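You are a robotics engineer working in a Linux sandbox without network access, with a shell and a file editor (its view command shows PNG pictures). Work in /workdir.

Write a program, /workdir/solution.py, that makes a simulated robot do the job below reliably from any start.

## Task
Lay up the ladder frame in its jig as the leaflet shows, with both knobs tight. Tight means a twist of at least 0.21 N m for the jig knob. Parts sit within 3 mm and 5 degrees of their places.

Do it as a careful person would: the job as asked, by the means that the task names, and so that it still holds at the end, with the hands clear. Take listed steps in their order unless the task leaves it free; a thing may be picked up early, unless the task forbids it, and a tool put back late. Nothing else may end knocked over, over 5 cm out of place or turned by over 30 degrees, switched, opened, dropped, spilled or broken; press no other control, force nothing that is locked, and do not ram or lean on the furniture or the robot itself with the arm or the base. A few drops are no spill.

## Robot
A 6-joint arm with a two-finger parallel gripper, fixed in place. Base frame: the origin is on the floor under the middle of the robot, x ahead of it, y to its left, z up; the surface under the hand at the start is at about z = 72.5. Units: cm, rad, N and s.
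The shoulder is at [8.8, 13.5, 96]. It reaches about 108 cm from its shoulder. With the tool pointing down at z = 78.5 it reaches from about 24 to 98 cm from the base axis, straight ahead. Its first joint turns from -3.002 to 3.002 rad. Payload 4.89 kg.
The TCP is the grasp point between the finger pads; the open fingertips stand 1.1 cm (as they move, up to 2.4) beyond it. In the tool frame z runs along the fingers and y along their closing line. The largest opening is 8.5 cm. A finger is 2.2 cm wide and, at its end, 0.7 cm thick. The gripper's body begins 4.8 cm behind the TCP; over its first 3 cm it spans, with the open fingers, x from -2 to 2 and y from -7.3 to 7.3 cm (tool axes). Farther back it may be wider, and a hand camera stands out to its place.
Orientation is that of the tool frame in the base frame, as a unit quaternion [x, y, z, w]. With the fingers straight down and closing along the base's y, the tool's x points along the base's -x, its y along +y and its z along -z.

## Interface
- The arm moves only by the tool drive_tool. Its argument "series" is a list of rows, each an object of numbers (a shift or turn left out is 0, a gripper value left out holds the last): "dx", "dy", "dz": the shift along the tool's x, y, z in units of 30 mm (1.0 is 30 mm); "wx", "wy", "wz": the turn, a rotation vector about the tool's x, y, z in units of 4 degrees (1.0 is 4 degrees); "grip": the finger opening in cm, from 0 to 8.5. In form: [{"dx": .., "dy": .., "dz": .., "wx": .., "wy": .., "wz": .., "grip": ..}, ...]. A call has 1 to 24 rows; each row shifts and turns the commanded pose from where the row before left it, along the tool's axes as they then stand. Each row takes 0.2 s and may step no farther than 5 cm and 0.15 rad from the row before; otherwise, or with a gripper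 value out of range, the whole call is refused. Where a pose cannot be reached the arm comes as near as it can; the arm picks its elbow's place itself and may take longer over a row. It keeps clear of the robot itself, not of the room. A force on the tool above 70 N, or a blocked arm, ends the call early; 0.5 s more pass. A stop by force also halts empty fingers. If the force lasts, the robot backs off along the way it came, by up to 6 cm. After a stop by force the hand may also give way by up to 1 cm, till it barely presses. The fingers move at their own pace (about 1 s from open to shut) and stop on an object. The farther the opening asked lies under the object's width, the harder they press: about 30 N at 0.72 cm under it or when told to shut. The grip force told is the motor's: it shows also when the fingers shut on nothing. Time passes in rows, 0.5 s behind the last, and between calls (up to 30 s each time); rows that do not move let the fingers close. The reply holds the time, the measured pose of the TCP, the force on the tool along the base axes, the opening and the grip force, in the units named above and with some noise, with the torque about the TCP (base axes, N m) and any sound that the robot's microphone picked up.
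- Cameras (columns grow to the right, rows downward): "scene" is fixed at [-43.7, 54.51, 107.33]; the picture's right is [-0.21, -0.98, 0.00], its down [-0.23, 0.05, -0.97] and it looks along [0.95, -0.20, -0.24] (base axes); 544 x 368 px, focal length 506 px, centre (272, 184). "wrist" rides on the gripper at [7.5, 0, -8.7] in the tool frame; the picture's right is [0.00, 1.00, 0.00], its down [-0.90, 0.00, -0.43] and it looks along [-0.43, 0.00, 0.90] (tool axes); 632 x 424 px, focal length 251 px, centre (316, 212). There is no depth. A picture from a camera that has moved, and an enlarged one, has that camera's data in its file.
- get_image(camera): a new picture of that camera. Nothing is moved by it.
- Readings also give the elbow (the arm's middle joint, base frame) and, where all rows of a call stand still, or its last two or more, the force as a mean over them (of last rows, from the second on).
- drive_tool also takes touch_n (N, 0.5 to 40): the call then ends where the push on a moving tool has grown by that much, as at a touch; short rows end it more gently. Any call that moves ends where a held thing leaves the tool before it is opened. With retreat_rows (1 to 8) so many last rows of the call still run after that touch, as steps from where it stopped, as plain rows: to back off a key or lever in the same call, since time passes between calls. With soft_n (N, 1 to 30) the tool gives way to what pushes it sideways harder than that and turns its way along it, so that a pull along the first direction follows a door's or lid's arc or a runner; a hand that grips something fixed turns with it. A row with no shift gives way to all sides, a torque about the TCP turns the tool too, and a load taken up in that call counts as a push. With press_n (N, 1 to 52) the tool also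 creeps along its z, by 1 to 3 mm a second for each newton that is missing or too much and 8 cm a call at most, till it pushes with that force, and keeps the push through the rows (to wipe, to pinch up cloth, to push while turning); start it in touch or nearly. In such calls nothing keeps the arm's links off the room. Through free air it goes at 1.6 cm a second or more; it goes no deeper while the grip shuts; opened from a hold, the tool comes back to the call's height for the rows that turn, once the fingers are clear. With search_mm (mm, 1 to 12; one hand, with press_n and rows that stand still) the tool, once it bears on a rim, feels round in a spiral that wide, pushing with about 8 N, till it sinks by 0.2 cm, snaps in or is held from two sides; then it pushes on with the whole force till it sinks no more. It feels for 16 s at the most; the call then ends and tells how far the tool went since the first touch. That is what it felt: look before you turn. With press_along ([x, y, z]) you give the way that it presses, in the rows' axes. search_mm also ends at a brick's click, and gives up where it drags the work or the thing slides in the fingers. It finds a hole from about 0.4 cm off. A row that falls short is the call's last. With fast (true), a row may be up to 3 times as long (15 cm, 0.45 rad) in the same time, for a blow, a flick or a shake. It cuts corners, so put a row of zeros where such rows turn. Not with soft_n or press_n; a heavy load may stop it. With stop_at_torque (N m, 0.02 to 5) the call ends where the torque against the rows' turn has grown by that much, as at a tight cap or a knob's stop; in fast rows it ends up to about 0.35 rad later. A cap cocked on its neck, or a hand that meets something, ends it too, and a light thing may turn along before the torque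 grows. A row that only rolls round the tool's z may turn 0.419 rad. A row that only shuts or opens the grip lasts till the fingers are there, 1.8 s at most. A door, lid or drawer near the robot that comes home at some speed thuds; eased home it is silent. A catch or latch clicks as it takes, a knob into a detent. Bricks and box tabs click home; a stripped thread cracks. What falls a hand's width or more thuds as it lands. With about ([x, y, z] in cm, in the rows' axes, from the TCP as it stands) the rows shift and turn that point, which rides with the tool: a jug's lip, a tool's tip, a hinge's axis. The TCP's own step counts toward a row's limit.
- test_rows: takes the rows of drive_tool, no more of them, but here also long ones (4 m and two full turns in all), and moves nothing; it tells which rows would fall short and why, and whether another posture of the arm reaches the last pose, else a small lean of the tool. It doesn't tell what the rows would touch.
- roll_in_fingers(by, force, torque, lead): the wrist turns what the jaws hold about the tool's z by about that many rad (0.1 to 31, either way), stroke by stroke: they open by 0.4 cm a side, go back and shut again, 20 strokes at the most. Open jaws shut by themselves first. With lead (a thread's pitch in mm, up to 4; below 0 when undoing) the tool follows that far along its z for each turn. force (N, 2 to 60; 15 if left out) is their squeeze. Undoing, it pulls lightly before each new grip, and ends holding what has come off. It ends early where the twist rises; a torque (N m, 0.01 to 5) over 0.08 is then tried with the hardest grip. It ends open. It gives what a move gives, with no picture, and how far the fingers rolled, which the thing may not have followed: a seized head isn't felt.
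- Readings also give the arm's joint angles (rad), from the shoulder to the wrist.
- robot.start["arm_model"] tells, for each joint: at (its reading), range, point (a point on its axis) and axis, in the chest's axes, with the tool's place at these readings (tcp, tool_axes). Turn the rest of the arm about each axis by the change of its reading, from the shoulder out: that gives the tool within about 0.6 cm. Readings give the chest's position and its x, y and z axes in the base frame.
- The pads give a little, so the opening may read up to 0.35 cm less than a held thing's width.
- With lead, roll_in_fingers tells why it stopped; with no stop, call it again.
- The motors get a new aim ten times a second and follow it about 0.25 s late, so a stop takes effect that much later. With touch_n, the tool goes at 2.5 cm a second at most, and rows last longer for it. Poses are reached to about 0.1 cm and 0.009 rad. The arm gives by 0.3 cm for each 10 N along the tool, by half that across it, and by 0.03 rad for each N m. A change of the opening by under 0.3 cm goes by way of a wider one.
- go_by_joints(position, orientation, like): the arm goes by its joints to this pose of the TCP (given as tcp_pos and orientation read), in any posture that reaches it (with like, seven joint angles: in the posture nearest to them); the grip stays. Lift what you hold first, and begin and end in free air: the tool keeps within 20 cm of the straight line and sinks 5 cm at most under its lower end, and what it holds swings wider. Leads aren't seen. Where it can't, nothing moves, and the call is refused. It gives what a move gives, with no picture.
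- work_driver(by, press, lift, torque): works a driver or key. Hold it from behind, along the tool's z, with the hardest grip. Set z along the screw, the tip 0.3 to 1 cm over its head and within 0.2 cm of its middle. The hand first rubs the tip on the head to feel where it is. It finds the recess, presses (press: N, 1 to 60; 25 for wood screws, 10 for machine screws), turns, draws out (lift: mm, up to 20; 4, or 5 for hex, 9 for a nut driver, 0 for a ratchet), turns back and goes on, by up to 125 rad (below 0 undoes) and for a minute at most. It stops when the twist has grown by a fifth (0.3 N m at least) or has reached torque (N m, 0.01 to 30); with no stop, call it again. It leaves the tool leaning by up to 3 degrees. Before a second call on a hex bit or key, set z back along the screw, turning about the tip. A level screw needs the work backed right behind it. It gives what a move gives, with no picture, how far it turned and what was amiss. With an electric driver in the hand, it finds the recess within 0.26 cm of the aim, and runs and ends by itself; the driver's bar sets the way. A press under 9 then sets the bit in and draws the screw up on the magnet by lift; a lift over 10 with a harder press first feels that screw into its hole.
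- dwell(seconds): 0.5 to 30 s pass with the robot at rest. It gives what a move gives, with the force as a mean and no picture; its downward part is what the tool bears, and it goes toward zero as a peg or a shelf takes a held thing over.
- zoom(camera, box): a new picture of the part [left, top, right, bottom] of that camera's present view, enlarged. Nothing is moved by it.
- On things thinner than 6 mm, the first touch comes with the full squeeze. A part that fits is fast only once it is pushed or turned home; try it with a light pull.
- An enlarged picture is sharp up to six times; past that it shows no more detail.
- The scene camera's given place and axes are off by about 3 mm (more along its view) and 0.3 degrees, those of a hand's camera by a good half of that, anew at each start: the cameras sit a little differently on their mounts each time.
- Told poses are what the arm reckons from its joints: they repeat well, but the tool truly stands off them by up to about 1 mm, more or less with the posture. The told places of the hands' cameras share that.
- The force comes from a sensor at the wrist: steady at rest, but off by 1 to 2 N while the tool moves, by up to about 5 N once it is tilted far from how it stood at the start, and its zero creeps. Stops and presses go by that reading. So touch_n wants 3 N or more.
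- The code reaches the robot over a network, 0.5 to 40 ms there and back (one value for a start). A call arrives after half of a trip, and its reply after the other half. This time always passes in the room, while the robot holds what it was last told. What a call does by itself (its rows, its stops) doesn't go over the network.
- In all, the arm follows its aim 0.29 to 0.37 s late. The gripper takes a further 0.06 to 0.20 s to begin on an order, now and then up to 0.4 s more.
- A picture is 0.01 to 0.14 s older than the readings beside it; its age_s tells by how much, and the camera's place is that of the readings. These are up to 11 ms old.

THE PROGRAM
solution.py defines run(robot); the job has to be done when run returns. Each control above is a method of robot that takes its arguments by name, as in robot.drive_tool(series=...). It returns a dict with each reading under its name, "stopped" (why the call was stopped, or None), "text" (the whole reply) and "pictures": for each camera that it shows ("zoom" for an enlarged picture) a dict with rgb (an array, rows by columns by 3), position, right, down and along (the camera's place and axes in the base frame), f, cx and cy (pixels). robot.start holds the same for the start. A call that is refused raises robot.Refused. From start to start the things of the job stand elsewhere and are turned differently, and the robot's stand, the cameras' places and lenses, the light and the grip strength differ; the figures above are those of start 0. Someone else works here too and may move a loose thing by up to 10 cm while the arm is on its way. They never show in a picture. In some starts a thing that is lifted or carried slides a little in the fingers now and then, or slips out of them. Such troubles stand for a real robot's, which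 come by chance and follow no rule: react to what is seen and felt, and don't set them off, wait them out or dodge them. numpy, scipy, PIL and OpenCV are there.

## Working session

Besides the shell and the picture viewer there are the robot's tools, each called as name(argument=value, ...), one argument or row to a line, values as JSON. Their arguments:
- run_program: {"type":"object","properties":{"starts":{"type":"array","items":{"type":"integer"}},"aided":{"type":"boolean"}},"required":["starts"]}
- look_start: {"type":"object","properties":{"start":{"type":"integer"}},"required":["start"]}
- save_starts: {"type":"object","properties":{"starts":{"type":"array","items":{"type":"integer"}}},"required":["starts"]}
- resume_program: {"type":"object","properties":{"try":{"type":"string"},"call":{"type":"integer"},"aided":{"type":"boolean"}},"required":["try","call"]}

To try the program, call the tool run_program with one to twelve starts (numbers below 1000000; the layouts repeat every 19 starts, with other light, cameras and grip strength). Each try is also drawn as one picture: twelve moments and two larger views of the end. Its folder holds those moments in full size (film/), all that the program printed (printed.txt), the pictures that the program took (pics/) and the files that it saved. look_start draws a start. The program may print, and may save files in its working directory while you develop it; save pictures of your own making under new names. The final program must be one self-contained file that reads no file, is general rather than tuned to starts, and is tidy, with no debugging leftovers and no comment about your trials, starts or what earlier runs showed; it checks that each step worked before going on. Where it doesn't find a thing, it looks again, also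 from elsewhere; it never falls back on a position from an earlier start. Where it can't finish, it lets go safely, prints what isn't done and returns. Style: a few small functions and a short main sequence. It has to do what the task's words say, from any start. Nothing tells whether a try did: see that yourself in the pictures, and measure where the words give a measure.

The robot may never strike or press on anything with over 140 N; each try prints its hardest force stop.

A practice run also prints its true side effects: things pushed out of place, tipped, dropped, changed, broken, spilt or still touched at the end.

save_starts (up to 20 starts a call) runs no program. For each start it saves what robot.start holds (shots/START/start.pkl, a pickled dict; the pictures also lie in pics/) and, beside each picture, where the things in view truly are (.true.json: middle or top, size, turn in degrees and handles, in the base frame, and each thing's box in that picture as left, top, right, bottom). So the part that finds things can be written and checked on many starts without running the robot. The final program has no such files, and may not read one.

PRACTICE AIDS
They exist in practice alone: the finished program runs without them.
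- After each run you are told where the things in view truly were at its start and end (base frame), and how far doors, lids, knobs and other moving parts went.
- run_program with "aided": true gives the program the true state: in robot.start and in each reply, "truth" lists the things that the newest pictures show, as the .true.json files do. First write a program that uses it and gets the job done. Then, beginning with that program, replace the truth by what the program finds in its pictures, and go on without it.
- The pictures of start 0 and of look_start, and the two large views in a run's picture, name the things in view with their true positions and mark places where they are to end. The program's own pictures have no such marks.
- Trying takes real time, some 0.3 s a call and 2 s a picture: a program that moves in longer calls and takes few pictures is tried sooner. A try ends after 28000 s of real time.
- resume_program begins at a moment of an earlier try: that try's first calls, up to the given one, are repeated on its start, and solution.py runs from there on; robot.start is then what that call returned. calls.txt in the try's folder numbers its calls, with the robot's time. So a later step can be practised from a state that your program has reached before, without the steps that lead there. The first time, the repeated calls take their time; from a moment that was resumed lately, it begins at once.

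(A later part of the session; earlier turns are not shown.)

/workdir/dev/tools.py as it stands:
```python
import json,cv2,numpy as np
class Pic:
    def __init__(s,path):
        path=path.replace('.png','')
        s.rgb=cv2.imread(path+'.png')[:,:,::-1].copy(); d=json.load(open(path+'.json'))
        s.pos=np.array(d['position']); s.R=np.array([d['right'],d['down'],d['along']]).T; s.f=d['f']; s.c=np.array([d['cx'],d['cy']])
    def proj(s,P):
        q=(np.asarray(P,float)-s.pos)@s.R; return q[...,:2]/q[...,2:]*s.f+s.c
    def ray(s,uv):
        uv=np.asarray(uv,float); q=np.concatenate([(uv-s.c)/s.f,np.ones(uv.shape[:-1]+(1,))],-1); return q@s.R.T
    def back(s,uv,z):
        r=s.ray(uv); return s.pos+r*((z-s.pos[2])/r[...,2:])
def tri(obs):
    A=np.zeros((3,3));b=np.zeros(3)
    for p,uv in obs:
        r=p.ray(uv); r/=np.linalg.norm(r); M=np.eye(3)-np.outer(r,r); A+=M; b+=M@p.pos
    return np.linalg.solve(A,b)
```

run_program(
  starts=[10,11,12,13,14,15,16,17,18],
)

```text
start 10: the program ran to its end; ended at 36 s after 42 calls; force stops 0; side effects: none; picture: runs/010_start10/film.png
truly, at the start (base frame, cm): jig pin middle [47.7, 26.7, 76.4], turned -86.0 degrees; flanged bush middle [67.8, 51.4, 74.3], turned 119.0 degrees; jig pin middle [61.4, 6.6, 75.2], turned -159.0 degrees; flanged bush middle [81.1, 12.0, 74.3], turned -49.0 degrees; jig pin middle [79.3, -0.8, 75.2], turned 140.0 degrees; flanged bush middle [71.7, 46.3, 74.3], turned -67.0 degrees; jig pin middle [86.3, 30.5, 75.2], turned 46.0 degrees; flanged bush middle [77.5, 34.9, 74.3], turned 148.0 degrees; side rail middle [36.7, 55.2, 73.7], turned 47.0 degrees; slotted end tube middle [22.3, 59.0, 73.7], turned 45.0 degrees; lifting lug middle [77.2,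 22.2, 76.2], turned -48.0 degrees; bridge clamp middle [47.1, 21.1, 73.1], turned -46.0 degrees; side rail middle [37.4, 66.7, 73.7], turned -134.0 degrees; slotted end tube middle [19.5, 67.3, 73.7], turned 1.0 degrees; lifting lug middle [80.6, 25.2, 76.2], turned -48.0 degrees; bridge clamp middle [52.6, 22.3, 73.1], turned -47.0 degrees
truly, at the end (base frame, cm): jig pin middle [47.7, 26.7, 76.4], turned -86.0 degrees; flanged bush middle [67.8, 51.4, 74.3], turned 119.0 degrees; jig pin middle [61.4, 6.6, 75.2], turned -159.0 degrees; flanged bush middle [81.1, 12.0, 74.3], turned -49.0 degrees; jig pin middle [79.3, -0.8, 75.2], turned 140.0 degrees; flanged bush middle [71.7, 46.3, 74.3], turned -67.0 degrees; jig pin middle [86.3, 30.5, 75.2], turned 46.0 degrees; flanged bush middle [77.5, 34.9, 74.3], turned 148.0 degrees; side rail middle [36.7, 55.2, 73.7], turned 47.0 degrees; slotted end tube middle [22.3, 59.0, 73.7], turned 45.0 degrees; lifting lug middle [77.2, 22.2, 76.2], turned -48.0 degrees; bridge clamp middle [47.1, 21.1, 73.1], turned -46.0 degrees; side rail middle [37.4, 66.7, 73.7], turned -134.0 degrees; slotted end tube middle [19.5, 67.3, 73.7], turned 1.0 degrees; lifting lug middle [80.6, 25.2, 76.2], turned -48.0 degrees; bridge clamp middle [52.6, 22.3, 73.1], turned -47.0 degrees
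JIG 54.5 41.0 -0.7679448708775047

start 11: the program ran to its end; ended at 33 s after 42 calls; force stops 0; side effects: none; picture: runs/010_start11/film.png
truly, at the start (base frame, cm): jig pin middle [79.8, 17.7, 75.2], turned 63.0 degrees; flanged bush middle [45.5, 19.8, 74.3], turned 44.0 degrees; jig pin middle [48.2, 27.0, 75.2], turned 83.0 degrees; flanged bush middle [79.1, 39.6, 74.3], turned -68.0 degrees; jig pin middle [38.6, 29.3, 75.2], turned -95.0 degrees; flanged bush middle [67.4, 54.9, 74.3], turned -91.0 degrees; jig pin middle [58.5, 11.2, 75.2], turned -24.0 degrees; flanged bush middle [82.6, 33.4, 74.3], turned -79.0 degrees; side rail middle [22.6, 75.6, 73.7], turned -148.0 degrees; slotted end tube middle [22.3, 60.5, 73.7], turned 27.0 degrees; lifting lug middle [78.1, 24.4, 76.2], turned -45.0 degrees; bridge clamp middle [31.3, 43.3, 73.1], turned 141.0 degrees; side rail middle [42.0, 66.4, 73.7], turned -126.0 degrees; slotted end tube middle [47.7, 83.1, 73.7], turned -136.0 degrees; lifting lug middle [81.3, 27.6, 76.2], turned -45.0 degrees; bridge clamp middle [50.3, 20.6, 73.1], turned -45.0 degrees
truly, at the end (base frame, cm): jig pin middle [79.8, 17.7, 75.2], turned 63.0 degrees; flanged bush middle [45.5, 19.8, 74.3], turned 44.0 degrees; jig pin middle [48.2, 27.0, 75.2], turned 83.0 degrees; flanged bush middle [79.1, 39.6, 74.3], turned -68.0 degrees; jig pin middle [38.6, 29.3, 75.2], turned -95.0 degrees; flanged bush middle [67.4, 54.9, 74.3], turned -91.0 degrees; jig pin middle [58.5, 11.2, 75.2], turned -24.0 degrees; flanged bush middle [82.6, 33.4, 74.3], turned -79.0 degrees; side rail middle [22.6, 75.6, 73.7], turned -148.0 degrees; slotted end tube middle [22.3, 60.5, 73.7], turned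 27.0 degrees; lifting lug middle [78.1, 24.4, 76.2], turned -45.0 degrees; bridge clamp middle [31.3, 43.3, 73.1], turned 141.0 degrees; side rail middle [42.0, 66.4, 73.7], turned -126.0 degrees; slotted end tube middle [47.7, 83.1, 73.7], turned -136.0 degrees; lifting lug middle [81.3, 27.6, 76.2], turned -45.0 degrees; bridge clamp middle [50.3, 20.6, 73.1], turned -45.0 degrees
JIG 54.5 40.5 -0.8028514559173914

start 12: the program ran to its end; ended at 35 s after 42 calls; force stops 0; side effects: none; picture: runs/010_start12/film.png
truly, at the start (base frame, cm): jig pin middle [62.6, 15.1, 75.2], turned -42.0 degrees; flanged bush middle [90.7, 7.9, 74.3], turned 163.0 degrees; jig pin middle [56.9, 27.1, 75.2], turned 123.0 degrees; flanged bush middle [64.6, 7.9, 74.3], turned 58.0 degrees; jig pin middle [46.2, 27.9, 75.2], turned 13.0 degrees; flanged bush middle [65.4, 60.4, 74.3], turned -45.0 degrees; jig pin middle [94.7, 31.6, 75.2], turned -61.0 degrees; flanged bush middle [89.5, 33.2, 75.0], turned -52.0 degrees; side rail middle [41.7, 61.6, 73.7], turned 47.0 degrees; slotted end tube middle [24.4, 71.1, 73.7], turned 71.0 degrees; lifting lug middle [82.1, 29.4, 76.2], turned -41.0 degrees; bridge clamp middle [39.6, 39.4, 73.1], turned -50.0 degrees; side rail middle [36.0, 65.3, 73.7], turned 50.0 degrees; slotted end tube middle [32.4, 85.4, 73.7], turned -72.0 degrees; lifting lug middle [85.0, 32.8, 76.2], turned -41.0 degrees; bridge clamp middle [53.9, 24.2, 73.1], turned -45.0 degrees
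truly, at the end (base frame, cm): jig pin middle [62.6, 15.1, 75.2], turned -42.0 degrees; flanged bush middle [90.7, 7.9, 74.3], turned 163.0 degrees; jig pin middle [56.9, 27.1, 75.2], turned 123.0 degrees; flanged bush middle [64.6, 7.9, 74.3], turned 58.0 degrees; jig pin middle [46.2, 27.9, 75.2], turned 13.0 degrees; flanged bush middle [65.4, 60.4, 74.3], turned -45.0 degrees; jig pin middle [94.7, 31.6, 75.2], turned -61.0 degrees; flanged bush middle [89.5, 33.2, 75.0], turned -52.0 degrees; side rail middle [41.7, 61.6, 73.7], turned 47.0 degrees; slotted end tube middle [24.4, 71.1, 73.7], turned 71.0 degrees; lifting lug middle [82.1, 29.4, 76.2], turned -41.0 degrees; bridge clamp middle [39.6, 39.4, 73.1], turned -50.0 degrees; side rail middle [36.0, 65.3, 73.7], turned 50.0 degrees; slotted end tube middle [32.4, 85.4, 73.7], turned -72.0 degrees; lifting lug middle [85.0, 32.8, 76.2], turned -41.0 degrees; bridge clamp middle [53.9, 24.2, 73.1], turned -45.0 degrees
JIG 58.5 44.0 -0.8028514559173914

start 13: the program ran to its end; ended at 37 s after 42 calls; force stops 0; side effects: none; picture: runs/010_start13/film.png
truly, at the start (base frame, cm): jig pin middle [93.1, 10.0, 75.2], turned 29.0 degrees; flanged bush middle [81.3, 44.7, 74.3], turned 76.0 degrees; jig pin middle [96.8, 7.4, 75.2], turned -43.0 degrees; flanged bush middle [102.5, 17.7, 74.3], turned -25.0 degrees; jig pin middle [54.0, 28.6, 75.2], turned 114.0 degrees; flanged bush middle [96.9, 15.4, 74.3], turned 125.0 degrees; jig pin middle [69.9, 4.3, 75.2], turned 143.0 degrees; flanged bush middle [90.1, 35.1, 74.3], turned -20.0 degrees; side rail middle [44.4, 55.5, 73.7], turned 44.0 degrees; slotted end tube middle [24.1, 67.9, 73.7], turned -5.0 degrees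; lifting lug middle [88.5, 22.0, 76.2], turned -51.0 degrees; bridge clamp middle [43.0, 36.1, 73.1], turned -48.0 degrees; side rail middle [42.7, 66.0, 73.7], turned 56.0 degrees; slotted end tube middle [44.2, 83.4, 73.7], turned -124.0 degrees; lifting lug middle [92.0, 24.8, 76.2], turned -51.0 degrees; bridge clamp middle [57.3, 18.1, 73.1], turned -38.0 degrees
truly, at the end (base frame, cm): jig pin middle [93.1, 10.0, 75.2], turned 29.0 degrees; flanged bush middle [81.3, 44.7, 74.3], turned 76.0 degrees; jig pin middle [96.8, 7.4, 75.2], turned -43.0 degrees; flanged bush middle [102.5, 17.7, 74.3], turned -25.0 degrees; jig pin middle [54.0, 28.6, 75.2], turned 114.0 degrees; flanged bush middle [96.9, 15.4, 74.3], turned 125.0 degrees; jig pin middle [69.9, 4.3, 75.2], turned 143.0 degrees; flanged bush middle [90.1, 35.1, 74.3], turned -20.0 degrees; side rail middle [44.4, 55.5, 73.7], turned 44.0 degrees; slotted end tube middle [24.1, 67.9, 73.7], turned -5.0 degrees; lifting lug middle [88.5, 22.0, 76.2], turned -51.0 degrees; bridge clamp middle [43.0, 36.1, 73.1], turned -48.0 degrees; side rail middle [42.7, 66.0, 73.7], turned 56.0 degrees; slotted end tube middle [44.2, 83.4, 73.7], turned -124.0 degrees; lifting lug middle [92.0, 24.8, 76.2], turned -51.0 degrees; bridge clamp middle [57.3, 18.1, 73.1], turned -38.0 degrees
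JIG 62.0 40.5 -0.8028514559173914

start 14: the program ran to its end; ended at 35 s after 42 calls; force stops 0; side effects: none; picture: runs/010_start14/film.png
truly, at the start (base frame, cm): jig pin middle [50.2, 12.3, 75.2], turned 9.0 degrees; flanged bush middle [80.0, 6.7, 74.3], turned 53.0 degrees; jig pin middle [36.0, 15.1, 75.2], turned 123.0 degrees; flanged bush middle [61.9, -8.6, 74.3], turned 41.0 degrees; jig pin middle [86.4, -3.3, 75.2], turned -20.0 degrees; flanged bush middle [81.6, -0.3, 74.3], turned 134.0 degrees; jig pin middle [50.1, 6.4, 75.2], turned 58.0 degrees; flanged bush middle [73.3, 28.4, 74.3], turned 18.0 degrees; side rail middle [33.2, 45.3, 73.7], turned 45.0 degrees; slotted end tube middle [18.7, 59.6, 73.7], turned -122.0 degrees; lifting lug middle [70.9, 13.5, 76.2], turned -46.0 degrees; bridge clamp middle [22.5, 28.8, 73.1], turned -43.0 degrees; side rail middle [30.8, 51.6, 73.7], turned 45.0 degrees; slotted end tube middle [11.8, 52.8, 73.7], turned 135.0 degrees; lifting lug middle [74.2, 16.6, 76.2], turned -46.0 degrees; bridge clamp middle [42.6, 14.9, 73.1], turned 102.0 degrees
truly, at the end (base frame, cm): jig pin middle [50.2, 12.3, 75.2], turned 9.0 degrees; flanged bush middle [80.0, 6.7, 74.3], turned 53.0 degrees; jig pin middle [36.0, 15.1, 75.2], turned 123.0 degrees; flanged bush middle [61.9, -8.6, 74.3], turned 41.0 degrees; jig pin middle [86.4, -3.3, 75.2], turned -20.0 degrees; flanged bush middle [81.6, -0.3, 74.3], turned 134.0 degrees; jig pin middle [50.1, 6.4, 75.2], turned 58.0 degrees; flanged bush middle [73.3, 28.4, 74.3], turned 18.0 degrees; side rail middle [33.2, 45.3, 73.7], turned 45.0 degrees; slotted end tube middle [18.7, 59.6, 73.7], turned -122.0 degrees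; lifting lug middle [70.9, 13.5, 76.2], turned -46.0 degrees; bridge clamp middle [22.5, 28.8, 73.1], turned -43.0 degrees; side rail middle [30.8, 51.6, 73.7], turned 45.0 degrees; slotted end tube middle [11.8, 52.8, 73.7], turned 135.0 degrees; lifting lug middle [74.2, 16.6, 76.2], turned -46.0 degrees; bridge clamp middle [42.6, 14.9, 73.1], turned 102.0 degrees
JIG 51.0 30.0 -0.7679448708775047

start 15: the program ran to its end; ended at 34 s after 42 calls; force stops 0; side effects: none; picture: runs/010_start15/film.png
truly, at the start (base frame, cm): jig pin middle [61.5, 19.1, 75.2], turned 101.0 degrees; flanged bush middle [50.1, 2.2, 73.4], turned -65.0 degrees; jig pin middle [82.9, 5.7, 75.2], turned -47.0 degrees; flanged bush middle [81.6, 18.9, 74.3], turned -31.0 degrees; jig pin middle [73.6, 29.2, 75.2], turned -110.0 degrees; flanged bush middle [83.4, 13.9, 74.3], turned -75.0 degrees; jig pin middle [87.8, 20.2, 75.2], turned 57.0 degrees; flanged bush middle [60.2, 41.8, 74.3], turned 114.0 degrees; side rail middle [29.2, 46.8, 73.7], turned 43.0 degrees; slotted end tube middle [21.8, 57.7, 73.7], turned -126.0 degrees; lifting lug middle [69.9, 16.3, 76.2], turned -45.0 degrees; bridge clamp middle [28.8, 25.9, 73.1], turned 147.0 degrees; side rail middle [25.5, 53.0, 73.7], turned 45.0 degrees; slotted end tube middle [28.5, 72.6, 73.7], turned -154.0 degrees; lifting lug middle [73.1, 19.5, 76.2], turned -45.0 degrees; bridge clamp middle [44.5, 12.8, 73.1], turned -60.0 degrees
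truly, at the end (base frame, cm): jig pin middle [61.5, 19.1, 75.2], turned 101.0 degrees; flanged bush middle [50.1, 2.2, 73.4], turned -65.0 degrees; jig pin middle [82.9, 5.7, 75.2], turned -47.0 degrees; flanged bush middle [81.6, 18.9, 74.3], turned -31.0 degrees; jig pin middle [73.6, 29.2, 75.2], turned -110.0 degrees; flanged bush middle [83.4, 13.9, 74.3], turned -75.0 degrees; jig pin middle [87.8, 20.2, 75.2], turned 57.0 degrees; flanged bush middle [60.2, 41.8, 74.3], turned 114.0 degrees; side rail middle [29.2, 46.8, 73.7], turned 43.0 degrees; slotted end tube middle [21.8, 57.7, 73.7], turned -126.0 degrees; lifting lug middle [69.9, 16.3, 76.2], turned -45.0 degrees; bridge clamp middle [28.8, 25.9, 73.1], turned 147.0 degrees; side rail middle [25.5, 53.0, 73.7], turned 45.0 degrees; slotted end tube middle [28.5, 72.6, 73.7], turned -154.0 degrees; lifting lug middle [73.1, 19.5, 76.2], turned -45.0 degrees; bridge clamp middle [44.5, 12.8, 73.1], turned -60.0 degrees
JIG 47.5 33.5 -0.7679448708775047

start 16: the program ran to its end; ended at 35 s after 42 calls; force stops 0; side effects: none; picture: runs/010_start16/film.png
truly, at the start (base frame, cm): jig pin middle [58.1, 12.4, 76.4], turned 23.0 degrees; flanged bush middle [49.0, 15.2, 74.3], turned 48.0 degrees; jig pin middle [91.0, 7.1, 75.2], turned -7.0 degrees; flanged bush middle [75.0, 45.7, 74.3], turned -130.0 degrees; jig pin middle [44.3, 30.0, 76.4], turned -39.0 degrees; flanged bush middle [57.0, 19.9, 74.3], turned -99.0 degrees; jig pin middle [83.4, 0.8, 75.2], turned 117.0 degrees; flanged bush middle [61.0, 6.1, 74.3], turned -87.0 degrees; side rail middle [43.5, 54.4, 73.7], turned 39.0 degrees; slotted end tube middle [24.5, 65.0, 73.7], turned -60.0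 degrees; lifting lug middle [81.7, 20.9, 76.2], turned -45.0 degrees; bridge clamp middle [40.8, 31.8, 73.1], turned -29.0 degrees; side rail middle [39.6, 60.4, 73.7], turned 43.0 degrees; slotted end tube middle [39.6, 77.6, 73.7], turned 137.0 degrees; lifting lug middle [84.9, 24.0, 76.2], turned -45.0 degrees; bridge clamp middle [53.9, 17.1, 73.1], turned -45.0 degrees
truly, at the end (base frame, cm): jig pin middle [58.1, 12.4, 76.4], turned 23.0 degrees; flanged bush middle [49.0, 15.2, 74.3], turned 48.0 degrees; jig pin middle [91.0, 7.1, 75.2], turned -7.0 degrees; flanged bush middle [75.0, 45.7, 74.3], turned -130.0 degrees; jig pin middle [44.3, 30.0, 76.4], turned -39.0 degrees; flanged bush middle [57.0, 19.9, 74.3], turned -99.0 degrees; jig pin middle [83.4, 0.8, 75.2], turned 117.0 degrees; flanged bush middle [61.0, 6.1, 74.3], turned -87.0 degrees; side rail middle [43.5, 54.4, 73.7], turned 39.0 degrees; slotted end tube middle [24.5, 65.0, 73.7], turned -60.0 degrees; lifting lug middle [81.7, 20.9, 76.2], turned -45.0 degrees; bridge clamp middle [40.8, 31.8, 73.1], turned -29.0 degrees; side rail middle [39.6, 60.4, 73.7], turned 43.0 degrees; slotted end tube middle [39.6, 77.6, 73.7], turned 137.0 degrees; lifting lug middle [84.9, 24.0, 76.2], turned -45.0 degrees; bridge clamp middle [53.9, 17.1, 73.1], turned -45.0 degrees
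JIG 58.0 37.0 -0.7679448708775047

start 17: the program ran to its end; ended at 35 s after 42 calls; force stops 0; side effects: none; picture: runs/010_start17/film.png
truly, at the start (base frame, cm): jig pin middle [78.1, 29.0, 75.2], turned -85.0 degrees; flanged bush middle [95.5, 37.0, 74.3], turned 91.0 degrees; jig pin middle [86.0, -3.1, 75.2], turned 132.0 degrees; flanged bush middle [83.1, 29.9, 75.0], turned -104.0 degrees; jig pin middle [98.0, 17.1, 75.2], turned -139.0 degrees; flanged bush middle [97.8, 28.6, 74.3], turned -75.0 degrees; jig pin middle [52.0, 22.6, 75.2], turned 71.0 degrees; flanged bush middle [96.1, 22.5, 74.3], turned -60.0 degrees; side rail middle [39.1, 50.6, 73.7], turned 45.0 degrees; slotted end tube middle [17.9, 58.4, 73.7], turned -122.0 degrees; lifting lug middle [81.7, 20.9, 76.2], turned -45.0 degrees; bridge clamp middle [39.6, 33.0, 73.1], turned -47.0 degrees; side rail middle [37.3, 62.9, 73.7], turned 40.0 degrees; slotted end tube middle [32.5, 76.1, 73.7], turned 27.0 degrees; lifting lug middle [84.9, 24.0, 76.2], turned -45.0 degrees; bridge clamp middle [53.6, 13.0, 73.1], turned 144.0 degrees
truly, at the end (base frame, cm): jig pin middle [78.1, 29.0, 75.2], turned -85.0 degrees; flanged bush middle [95.5, 37.0, 74.3], turned 91.0 degrees; jig pin middle [86.0, -3.1, 75.2], turned 132.0 degrees; flanged bush middle [83.1, 29.9, 75.0], turned -104.0 degrees; jig pin middle [98.0, 17.1, 75.2], turned -139.0 degrees; flanged bush middle [97.8, 28.6, 74.3], turned -75.0 degrees; jig pin middle [52.0, 22.6, 75.2], turned 71.0 degrees; flanged bush middle [96.1, 22.5, 74.3], turned -60.0 degrees; side rail middle [39.1, 50.6, 73.7], turned 45.0 degrees; slotted end tube middle [17.9, 58.4, 73.7], turned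 -122.0 degrees; lifting lug middle [81.7, 20.9, 76.2], turned -45.0 degrees; bridge clamp middle [39.6, 33.0, 73.1], turned -47.0 degrees; side rail middle [37.3, 62.9, 73.7], turned 40.0 degrees; slotted end tube middle [32.5, 76.1, 73.7], turned 27.0 degrees; lifting lug middle [84.9, 24.0, 76.2], turned -45.0 degrees; bridge clamp middle [53.6, 13.0, 73.1], turned 144.0 degrees
JIG 58.0 37.0 -0.7679448708775047

start 18: the program ran to its end; ended at 33 s after 42 calls; force stops 0; side effects: none; picture: runs/010_start18/film.png
truly, at the start (base frame, cm): jig pin middle [68.4, -0.3, 75.2], turned -168.0 degrees; flanged bush middle [103.8, 25.1, 74.3], turned -50.0 degrees; jig pin middle [56.3, 12.1, 76.4], turned -33.0 degrees; flanged bush middle [79.3, 20.4, 74.3], turned -21.0 degrees; jig pin middle [73.3, 15.1, 75.2], turned 145.0 degrees; flanged bush middle [80.3, -4.4, 74.3], turned 28.0 degrees; jig pin middle [79.1, 35.7, 75.2], turned 136.0 degrees; flanged bush middle [84.0, 1.7, 74.3], turned 97.0 degrees; side rail middle [42.1, 48.0, 73.7], turned 43.0 degrees; slotted end tube middle [25.7, 51.9, 73.7], turned 16.0 degrees; lifting lug middle [86.5, 16.7, 76.2], turned -48.0 degrees; bridge clamp middle [41.4, 29.3, 73.1], turned -55.0 degrees; side rail middle [43.9, 58.2, 73.7], turned 49.0 degrees; slotted end tube middle [37.5, 70.7, 73.7], turned -151.0 degrees; lifting lug middle [89.9, 19.7, 76.2], turned -48.0 degrees; bridge clamp middle [55.7, 13.8, 73.1], turned 131.0 degrees
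truly, at the end (base frame, cm): jig pin middle [68.4, -0.3, 75.2], turned -168.0 degrees; flanged bush middle [103.8, 25.1, 74.3], turned -50.0 degrees; jig pin middle [56.3, 12.1, 76.4], turned -33.0 degrees; flanged bush middle [79.3, 20.4, 74.3], turned -21.0 degrees; jig pin middle [73.3, 15.1, 75.2], turned 145.0 degrees; flanged bush middle [80.3, -4.4, 74.3], turned 28.0 degrees; jig pin middle [79.1, 35.7, 75.2], turned 136.0 degrees; flanged bush middle [84.0, 1.7, 74.3], turned 97.0 degrees; side rail middle [42.1, 48.0, 73.7], turned 43.0 degrees; slotted end tube middle [25.7, 51.9, 73.7], turned 16.0 degrees; lifting lug middle [86.5, 16.7, 76.2], turned -48.0 degrees; bridge clamp middle [41.4, 29.3, 73.1], turned -55.0 degrees; side rail middle [43.9, 58.2, 73.7], turned 49.0 degrees; slotted end tube middle [37.5, 70.7, 73.7], turned -151.0 degrees; lifting lug middle [89.9, 19.7, 76.2], turned -48.0 degrees; bridge clamp middle [55.7, 13.8, 73.1], turned 131.0 degrees
JIG 62.0 33.5 -0.8028514559173914
```

```bash
cd /workdir && ls && cat dev/collect.py
```

```text
dev
pics
runs
shots
solution.py
start0
import cv2, numpy as np
from scipy.spatial.transform import Rotation
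TABLE=72.5
def pose(position=(0,0,0),turn=(0,0,0)):
    T=np.eye(4); T[:3,:3]=Rotation.from_rotvec(turn).as_matrix(); T[:3,3]=position; return T
def apply(T,P): return np.asarray(P,float)@T[:3,:3].T+T[:3,3]
def wrap(a): return (a+np.pi)%(2*np.pi)-np.pi
def hand(position,yaw,pitch=0):
    return pose(position,(0,0,yaw))@pose(turn=(0,np.pi-pitch,0))
def posture(T):
    z=T[:3,2]; w=T[:3,3]-24.2*z-[6,0,96]; r=np.hypot(*w[:2]); q1=np.arctan2(w[1],w[0])-np.arcsin(min(1,13.3/r))
    n=np.array([-np.sin(q1),np.cos(q1),0]); back=np.cross(n,z); back/=np.linalg.norm(back)
    D=np.linalg.norm(w+10*back-13.3*n); q7=np.arctan2(-T[:3,1]@back,T[:3,0]@back)
    return D,q1,q7
def swing_twist(T):
    z=T[:3,2]; ax=np.cross([0,0,-1],z); s=np.linalg.norm(ax); sw=ax/max(s,1e-9)*np.arctan2(s,-z[2])
    y=Rotation.from_rotvec(-sw).apply(T[:3,1]); return sw,np.arctan2(-y[0],y[1])
class Arm:
    def __init__(s,robot):
        s.robot=robot; s.note(robot.start); s.aim=s.pose.copy()
    def note(s,r):
        s.reply=r; s.pose=pose(r['tcp_pos'],Rotation.from_quat(r['orientation']).as_rotvec()); return r
    def move(s,T,step=4.5):
        (s0,y0),(s1,y1)=swing_twist(s.aim),swing_twist(T); (_,a0,b0),(_,a1,b1)=posture(s.aim),posture(T)
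        g=a1-a0-(b1-b0); dy=g+wrap(y1-y0-g)
        n=int(max(1,np.ceil(np.linalg.norm(T[:3,3]-s.aim[:3,3])/step),np.ceil(np.hypot(dy,np.linalg.norm(s1-s0))/0.13)))
        way=[pose(s.aim[:3,3]+t*(T[:3,3]-s.aim[:3,3]),s0+t*(s1-s0))@hand((0,0,0),y0+t*dy) for t in np.linspace(0,1,n+1)]
        rows=[]
        for A,B in zip(way,way[1:]):
            D=np.linalg.inv(A)@B; rows.append(dict(zip(('dx','dy','dz','wx','wy','wz'),map(float,np.r_[D[:3,3]/3,Rotation.from_matrix(D[:3,:3]).as_rotvec(degrees=True)/4]))))
        for i in range(0,n,24): s.note(s.robot.drive_tool(series=rows[i:i+24]))
        s.aim=T
STOPS=[(su*u,sv*v) for u,v in ((16.35,7.25),(16.3,4.2),(13.2,4.2),(1.55,4.2),(11.2,5.65)) for su in (-1,1) for sv in (-1,1)]
def find_jig(pics):
    S=2; x,y=np.meshgrid(np.arange(-100*S,100*S)/S,np.arange(-100*S,100*S)/S); X=np.dstack([x,y,x*0+TABLE+4.4]); tot=0; cnt=0
    for p in pics:
        q=(X-p['position'])@np.array([p['right'],p['down'],p['along']]).T; uv=(q[...,:2]/np.maximum(q[...,2:],1e-3)*p['f']+[p['cx']-.5,p['cy']-.5]).astype(np.float32)
        c=p['rgb'].astype(np.float32)+10; blue=np.clip((c[...,2]/c[...,0]-1.5)*2,0,1)
        tot=np.maximum(tot,cv2.remap(cv2.GaussianBlur(blue,(0,0),1),uv[...,0],uv[...,1],cv2.INTER_LINEAR))
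    m=cv2.GaussianBlur(tot,(0,0),1.0); m=np.clip(m-cv2.GaussianBlur(tot,(0,0),3),-1,0.2)/0.2; best=(-1,)
    for a in np.radians(np.arange(0,180,2)):
        k=np.zeros((81,81),np.float32); P=np.round(apply(pose(turn=(0,0,a)),np.c_[STOPS,np.zeros(20)])*S).astype(int)+40; k[P[:,1],P[:,0]]=1/20
        sc=cv2.filter2D(m,-1,k); i=np.unravel_index(sc.argmax(),sc.shape)
        best=max(best,(sc[i],x[i],y[i],a))
    return best
CAM=np.array([7.5,0,-8.7])
def run(robot):
    a=Arm(robot)
    p=a.aim[:3,3]; az=np.arctan2(p[1],p[0]); a.move(hand((p[0],p[1],112),0)); pics=[]
    for d in (0,0.6,-0.6):
        a.move(hand((50*np.cos(az+d),50*np.sin(az+d),118),az+d,-0.15))
        pics.append(robot.get_image(camera='wrist')['pictures']['wrist'])
        b=find_jig(pics); pass
        if b[0]>0.6: break
    _,x,y,yaw=b
    if -np.sin(yaw)*x+np.cos(yaw)*y<0: yaw-=np.pi
    J=pose((x,y,TABLE),(0,0,yaw)); print('JIG',x,y,yaw)
    for u,v,h,dy in ((0,0,36,0),(-4,0,30,-1.4),(4,0,30,1.4),(-22,-10,36,0),(-45,-6,36,0),(-45,16,36,None),(-22,14,36,None),(0,12,36,0),(20,16,36,None),(38,16,36,None),(38,-8,36,0),(20,-12,36,0),(0,-14,36,0)):
        X=apply(J,(u,v,0))
        for pitch in np.arange(-0.2,0.9,0.05):
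            T=hand((0,0,0),np.arctan2(X[1],X[0]) if dy is None else yaw+np.pi/2+dy,pitch); T[:3,3]=X-T[:3,:3]@(CAM+h*np.array([-0.24,0,0.97]))
            if posture(T)[0]<79: break
        else: print('no reach',u,v); continue
        a.move(T)
        robot.get_image(camera='wrist')
        robot.zoom(camera='wrist',box=[158,50,474,262])
```

```bash
cd /workdir && cat dev/tools.py dev/shapefit.py dev/mont.py && ls runs/009_start0 runs/009_start0/pics && cat runs/009_start0/printed.txt
```

```text
import json,cv2,numpy as np
class Pic:
        path=path.replace('.png','')
        s.rgb=cv2.imread(path+'.png')[:,:,::-1].copy(); d=json.load(open(path+'.json'))
        s.pos=np.array(d['position']); s.R=np.array([d['right'],d['down'],d['along']]).T; s.f=d['f']; s.c=np.array([d['cx'],d['cy']])
    def proj(s,P):
        q=(np.asarray(P,float)-s.pos)@s.R; return q[...,:2]/q[...,2:]*s.f+s.c
    def ray(s,uv):
        uv=np.asarray(uv,float); q=np.concatenate([(uv-s.c)/s.f,np.ones(uv.shape[:-1]+(1,))],-1); return q@s.R.T
    def back(s,uv,z):
        r=s.ray(uv); return s.pos+r*((z-s.pos[2])/r[...,2:])
def tri(obs):
    A=np.zeros((3,3));b=np.zeros(3)
    for p,uv in obs:
        r=p.ray(uv); r/=np.linalg.norm(r); M=np.eye(3)-np.outer(r,r); A+=M; b+=M@p.pos
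    return np.linalg.solve(A,b)
"dev only: fit shape parameters of convex solids to pictures"
import numpy as np, cv2
from scipy.spatial import ConvexHull
from scipy.spatial.transform import Rotation as Rot
from scipy.optimize import least_squares
from tools import Pic
def topo(V,sp):
    h=ConvexHull(V); eq=h.equations; E=[]
    for s,(sim,nb) in enumerate(zip(h.simplices,h.neighbors)):
        for k in range(3):
            if nb[k]>s and eq[s,:3]@eq[nb[k],:3]<0.99999:
                i,j=np.delete(sim,k); L=np.linalg.norm(V[i]-V[j]); n=max(1,int(L/sp))
                for t in (np.arange(n)+.5)/n: E.append((i,j,t,*eq[s,:3],*eq[nb[k],:3]))
    return np.array(E),np.unique(eq.round(6),axis=0)
def ringv(r,z,c=(0,0),n=48):
    a=np.arange(n)*2*np.pi/n; return np.c_[c[0]+r*np.cos(a),c[1]+r*np.sin(a),np.full(n,z)]
def boxv(x,y,z): return np.array([(a,b,c) for a in x for b in y for c in z],float)
def hits(planes,P,C):
    r=C-P; a=P@planes[:,:3].T+planes[:,3]+0.02; b=r@planes[:,:3].T
    t=-a/np.where(abs(b)<1e-9,1e-9,b)
    return np.maximum(np.where(b<0,t,-9).max(1),0)<np.minimum(np.where(b>=0,t,9).min(1),1)
def gripmask(p,P):
    q=(P-p.pos)@p.R; x=abs(q[:,0]/q[:,2])*251.2; y=q[:,1]/q[:,2]*251.2+212
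    return (y>378)|((x>78)&(y>248)&(y>248+(x-125)*0.45))
def corrected(p,h):
    import copy
    q=copy.copy(p); q.pos=p.pos+p.R@h[:3]; q.R=p.R@Rot.from_rotvec(h[3:6]).as_matrix(); return q
def fit(build,x0,free,pics,hand=np.zeros(6),fit_hand=False,reach=(12,8,5,3,3),sp=0.2,draw=None,groups=None):
    """build(params)->(solids[list of V], marks[list of (closed V, normal)]) in world coordinates"""
    x=dict(x0); hand=np.array(hand,float)
    for p in pics:
        if not hasattr(p,'img'): p.img=cv2.GaussianBlur(np.sqrt(p.rgb.astype(np.float32)),(0,0),0.8)
    ng=0 if groups is None else max(groups)+1
    off=np.zeros((ng,6))
    for R in reach:
        S,M=build(x); T=[topo(V,sp) for V in S]; base=np.cumsum([0]+[len(V) for V in S]+[len(m[0]) for m in M])
        E=[]
        for k,(e,_) in enumerate(T): e=e.copy(); e[:,:2]+=base[k]; E.append(e)
        for k,(V,n) in enumerate(M):
            for i in range(len(V)):
                j=(i+1)%len(V); m=max(1,int(np.linalg.norm(V[i]-V[j])/sp))
                E.append(np.array([(base[len(S)+k]+i,base[len(S)+k]+j,t,*n,*(-np.array(n))) for t in (np.arange(m)+.5)/m]))
        E=np.vstack(E); I,J,t=E[:,0].astype(int),E[:,1].astype(int),E[:,2:3]
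        def pts(x):
            S,M=build(x); V=np.vstack(S+[m[0] for m in M]); return V[I]*(1-t)+V[J]*t, V[J]-V[I]
        P,D=pts(x); obs=[]
        sharp=(E[:,3:6]*E[:,6:9]).sum(1)<0.9; mark=(E[:,3:6]*E[:,6:9]).sum(1)<-0.999
        for pi,p0 in enumerate(pics):
            p=corrected(p0,hand+(off[groups[pi]] if ng else 0))
            f1=((p.pos-P)*E[:,3:6]).sum(1)>0; f2=((p.pos-P)*E[:,6:9]).sum(1)>0
            vis=np.where(mark,f1,(f1^f2)|(f1&f2&sharp)); uv=p.proj(P)
            vis&=(uv>R+3).all(1)&(uv<np.array([632,424])-R-3).all(1)
            if p.f/251.2<7 and getattr(p0,'wrist',True): vis&=~gripmask(p,P)
            idx=np.flatnonzero(vis)
            for _,pl in T: idx=idx[~hits(pl,P[idx],p.pos)]
            if len(idx)==0: continue
            d=p.proj(P[idx]+D[idx]*0.01)-uv[idx]; d/=np.linalg.norm(d,axis=1)[:,None]; n=d[:,::-1]*[1,-1]
            s=np.arange(-R-1,R+1.01,0.5)
            prof=0
            for w in (-1.5,0,1.5):
                q=(uv[idx,None]+s[None,:,None]*n[:,None]+w*d[:,None]-0.5).astype(np.float32)
                prof=prof+cv2.remap(p0.img,q[...,0],q[...,1],cv2.INTER_CUBIC)/3
            g=np.linalg.norm(prof[:,2:]-prof[:,:-2],axis=2); s=s[1:-1]
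            k=(g*np.exp(-0.5*(s/R*1.2)**2))[:,1:-1].argmax(1)+1; a=np.arange(len(k))
            for _ in range(3): k=np.clip(k+(g[a,k+1]>g[a,k])-(g[a,k-1]>g[a,k]).astype(int),1,len(s)-2)
            g0,g1,g2=g[a,k-1],g[a,k],g[a,k+1]; ok=(g1>0.2)&(g1>=g0)&(g1>=g2)
            o=s[k]+0.5*0.5*(g0-g2)/np.minimum(g0-2*g1+g2,-1e-6)
            obs.append((pi,idx[ok],(uv[idx]+o[:,None]*n)[ok],n[ok],np.minimum(g1[ok]/0.6,1)))
        def res(v):
            y=dict(x); y.update(zip(free,v)); P,_=pts(y); m=len(free)
            h=v[m:m+6] if fit_hand else hand; o=v[m+6:].reshape(-1,6)
            r=[w*((corrected(pics[pi],h+(o[groups[pi]] if ng else 0)).proj(P[i])-q)*n).sum(1) for pi,i,q,n,w in obs]
            return np.concatenate(r+[v[m:m+6]/[.2,.2,.2,.003,.003,.003],(o/[.03,.03,.03,.0005,.0005,.0005]).ravel()])
        v0=np.r_[[x[k] for k in free],hand,off.ravel()]
        sol=least_squares(res,v0,loss='cauchy',f_scale=R/6,max_nfev=25,x_scale=np.r_[[0.1 if k in ('yaw','tilt') else 1 for k in free],np.tile([1,1,1,.03,.03,.03],1+ng)])
        x.update(zip(free,sol.x)); m=len(free)
        if fit_hand: hand=sol.x[m:m+6]
        off=sol.x[m+6:].reshape(-1,6)
    print('median px',np.median(abs(sol.fun)).round(3),len(sol.fun))
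    if draw:
        P,_=pts(x); out=[]
        for pi,i,q,n,w in obs:
            im=cv2.resize(pics[pi].rgb,None,fx=2,fy=2,interpolation=cv2.INTER_CUBIC)
            for u in corrected(pics[pi],hand+(off[groups[pi]] if ng else 0)).proj(P[i]): cv2.circle(im,tuple(int(k) for k in u*2),1,(255,0,255),-1)
            cv2.imwrite(f'{draw}{pi}.png',im[:,:,::-1])
    return x,hand,off
import sys,cv2,numpy as np
out,cols=sys.argv[1],int(sys.argv[2])
ims=[cv2.imread(f) for f in sys.argv[3:]]
h,w=ims[0].shape[:2]
ims=[cv2.resize(i,(w,h)) for i in ims]
for i,f in zip(ims,sys.argv[3:]): cv2.putText(i,f.split('/')[-1][:-4],(4,14),0,0.5,(0,255,255),1)
while len(ims)%cols: ims.append(np.zeros_like(ims[0]))
cv2.imwrite(out,np.vstack([np.hstack(ims[i:i+cols]) for i in range(0,len(ims),cols)]))
runs/009_start0:
calls.txt
film
film.png
pics
printed.txt
solution.py

runs/009_start0/pics:
000_scene.json
000_scene.png
000_wrist.json
000_wrist.png
003_wrist.json
003_wrist.png
006_wrist.json
006_wrist.png
007_zoom.json
007_zoom.png
009_wrist.json
009_wrist.png
010_zoom.json
010_zoom.png
013_wrist.json
013_wrist.png
014_zoom.json
014_zoom.png
016_wrist.json
016_wrist.png
017_zoom.json
017_zoom.png
020_wrist.json
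020_wrist.png
021_zoom.json
021_zoom.png
023_wrist.json
023_wrist.png
024_zoom.json
024_zoom.png
026_wrist.json
026_wrist.png
027_zoom.json
027_zoom.png
030_wrist.json
030_wrist.png
031_zoom.json
031_zoom.png
033_wrist.json
033_wrist.png
034_zoom.json
034_zoom.png
036_wrist.json
036_wrist.png
037_zoom.json
037_zoom.png
040_wrist.json
040_wrist.png
041_zoom.json
041_zoom.png
043_wrist.json
043_wrist.png
044_zoom.json
044_zoom.png
046_wrist.json
046_wrist.png
047_zoom.json
047_zoom.png
JIG 55.0 26.5 -0.8028514559173914
```

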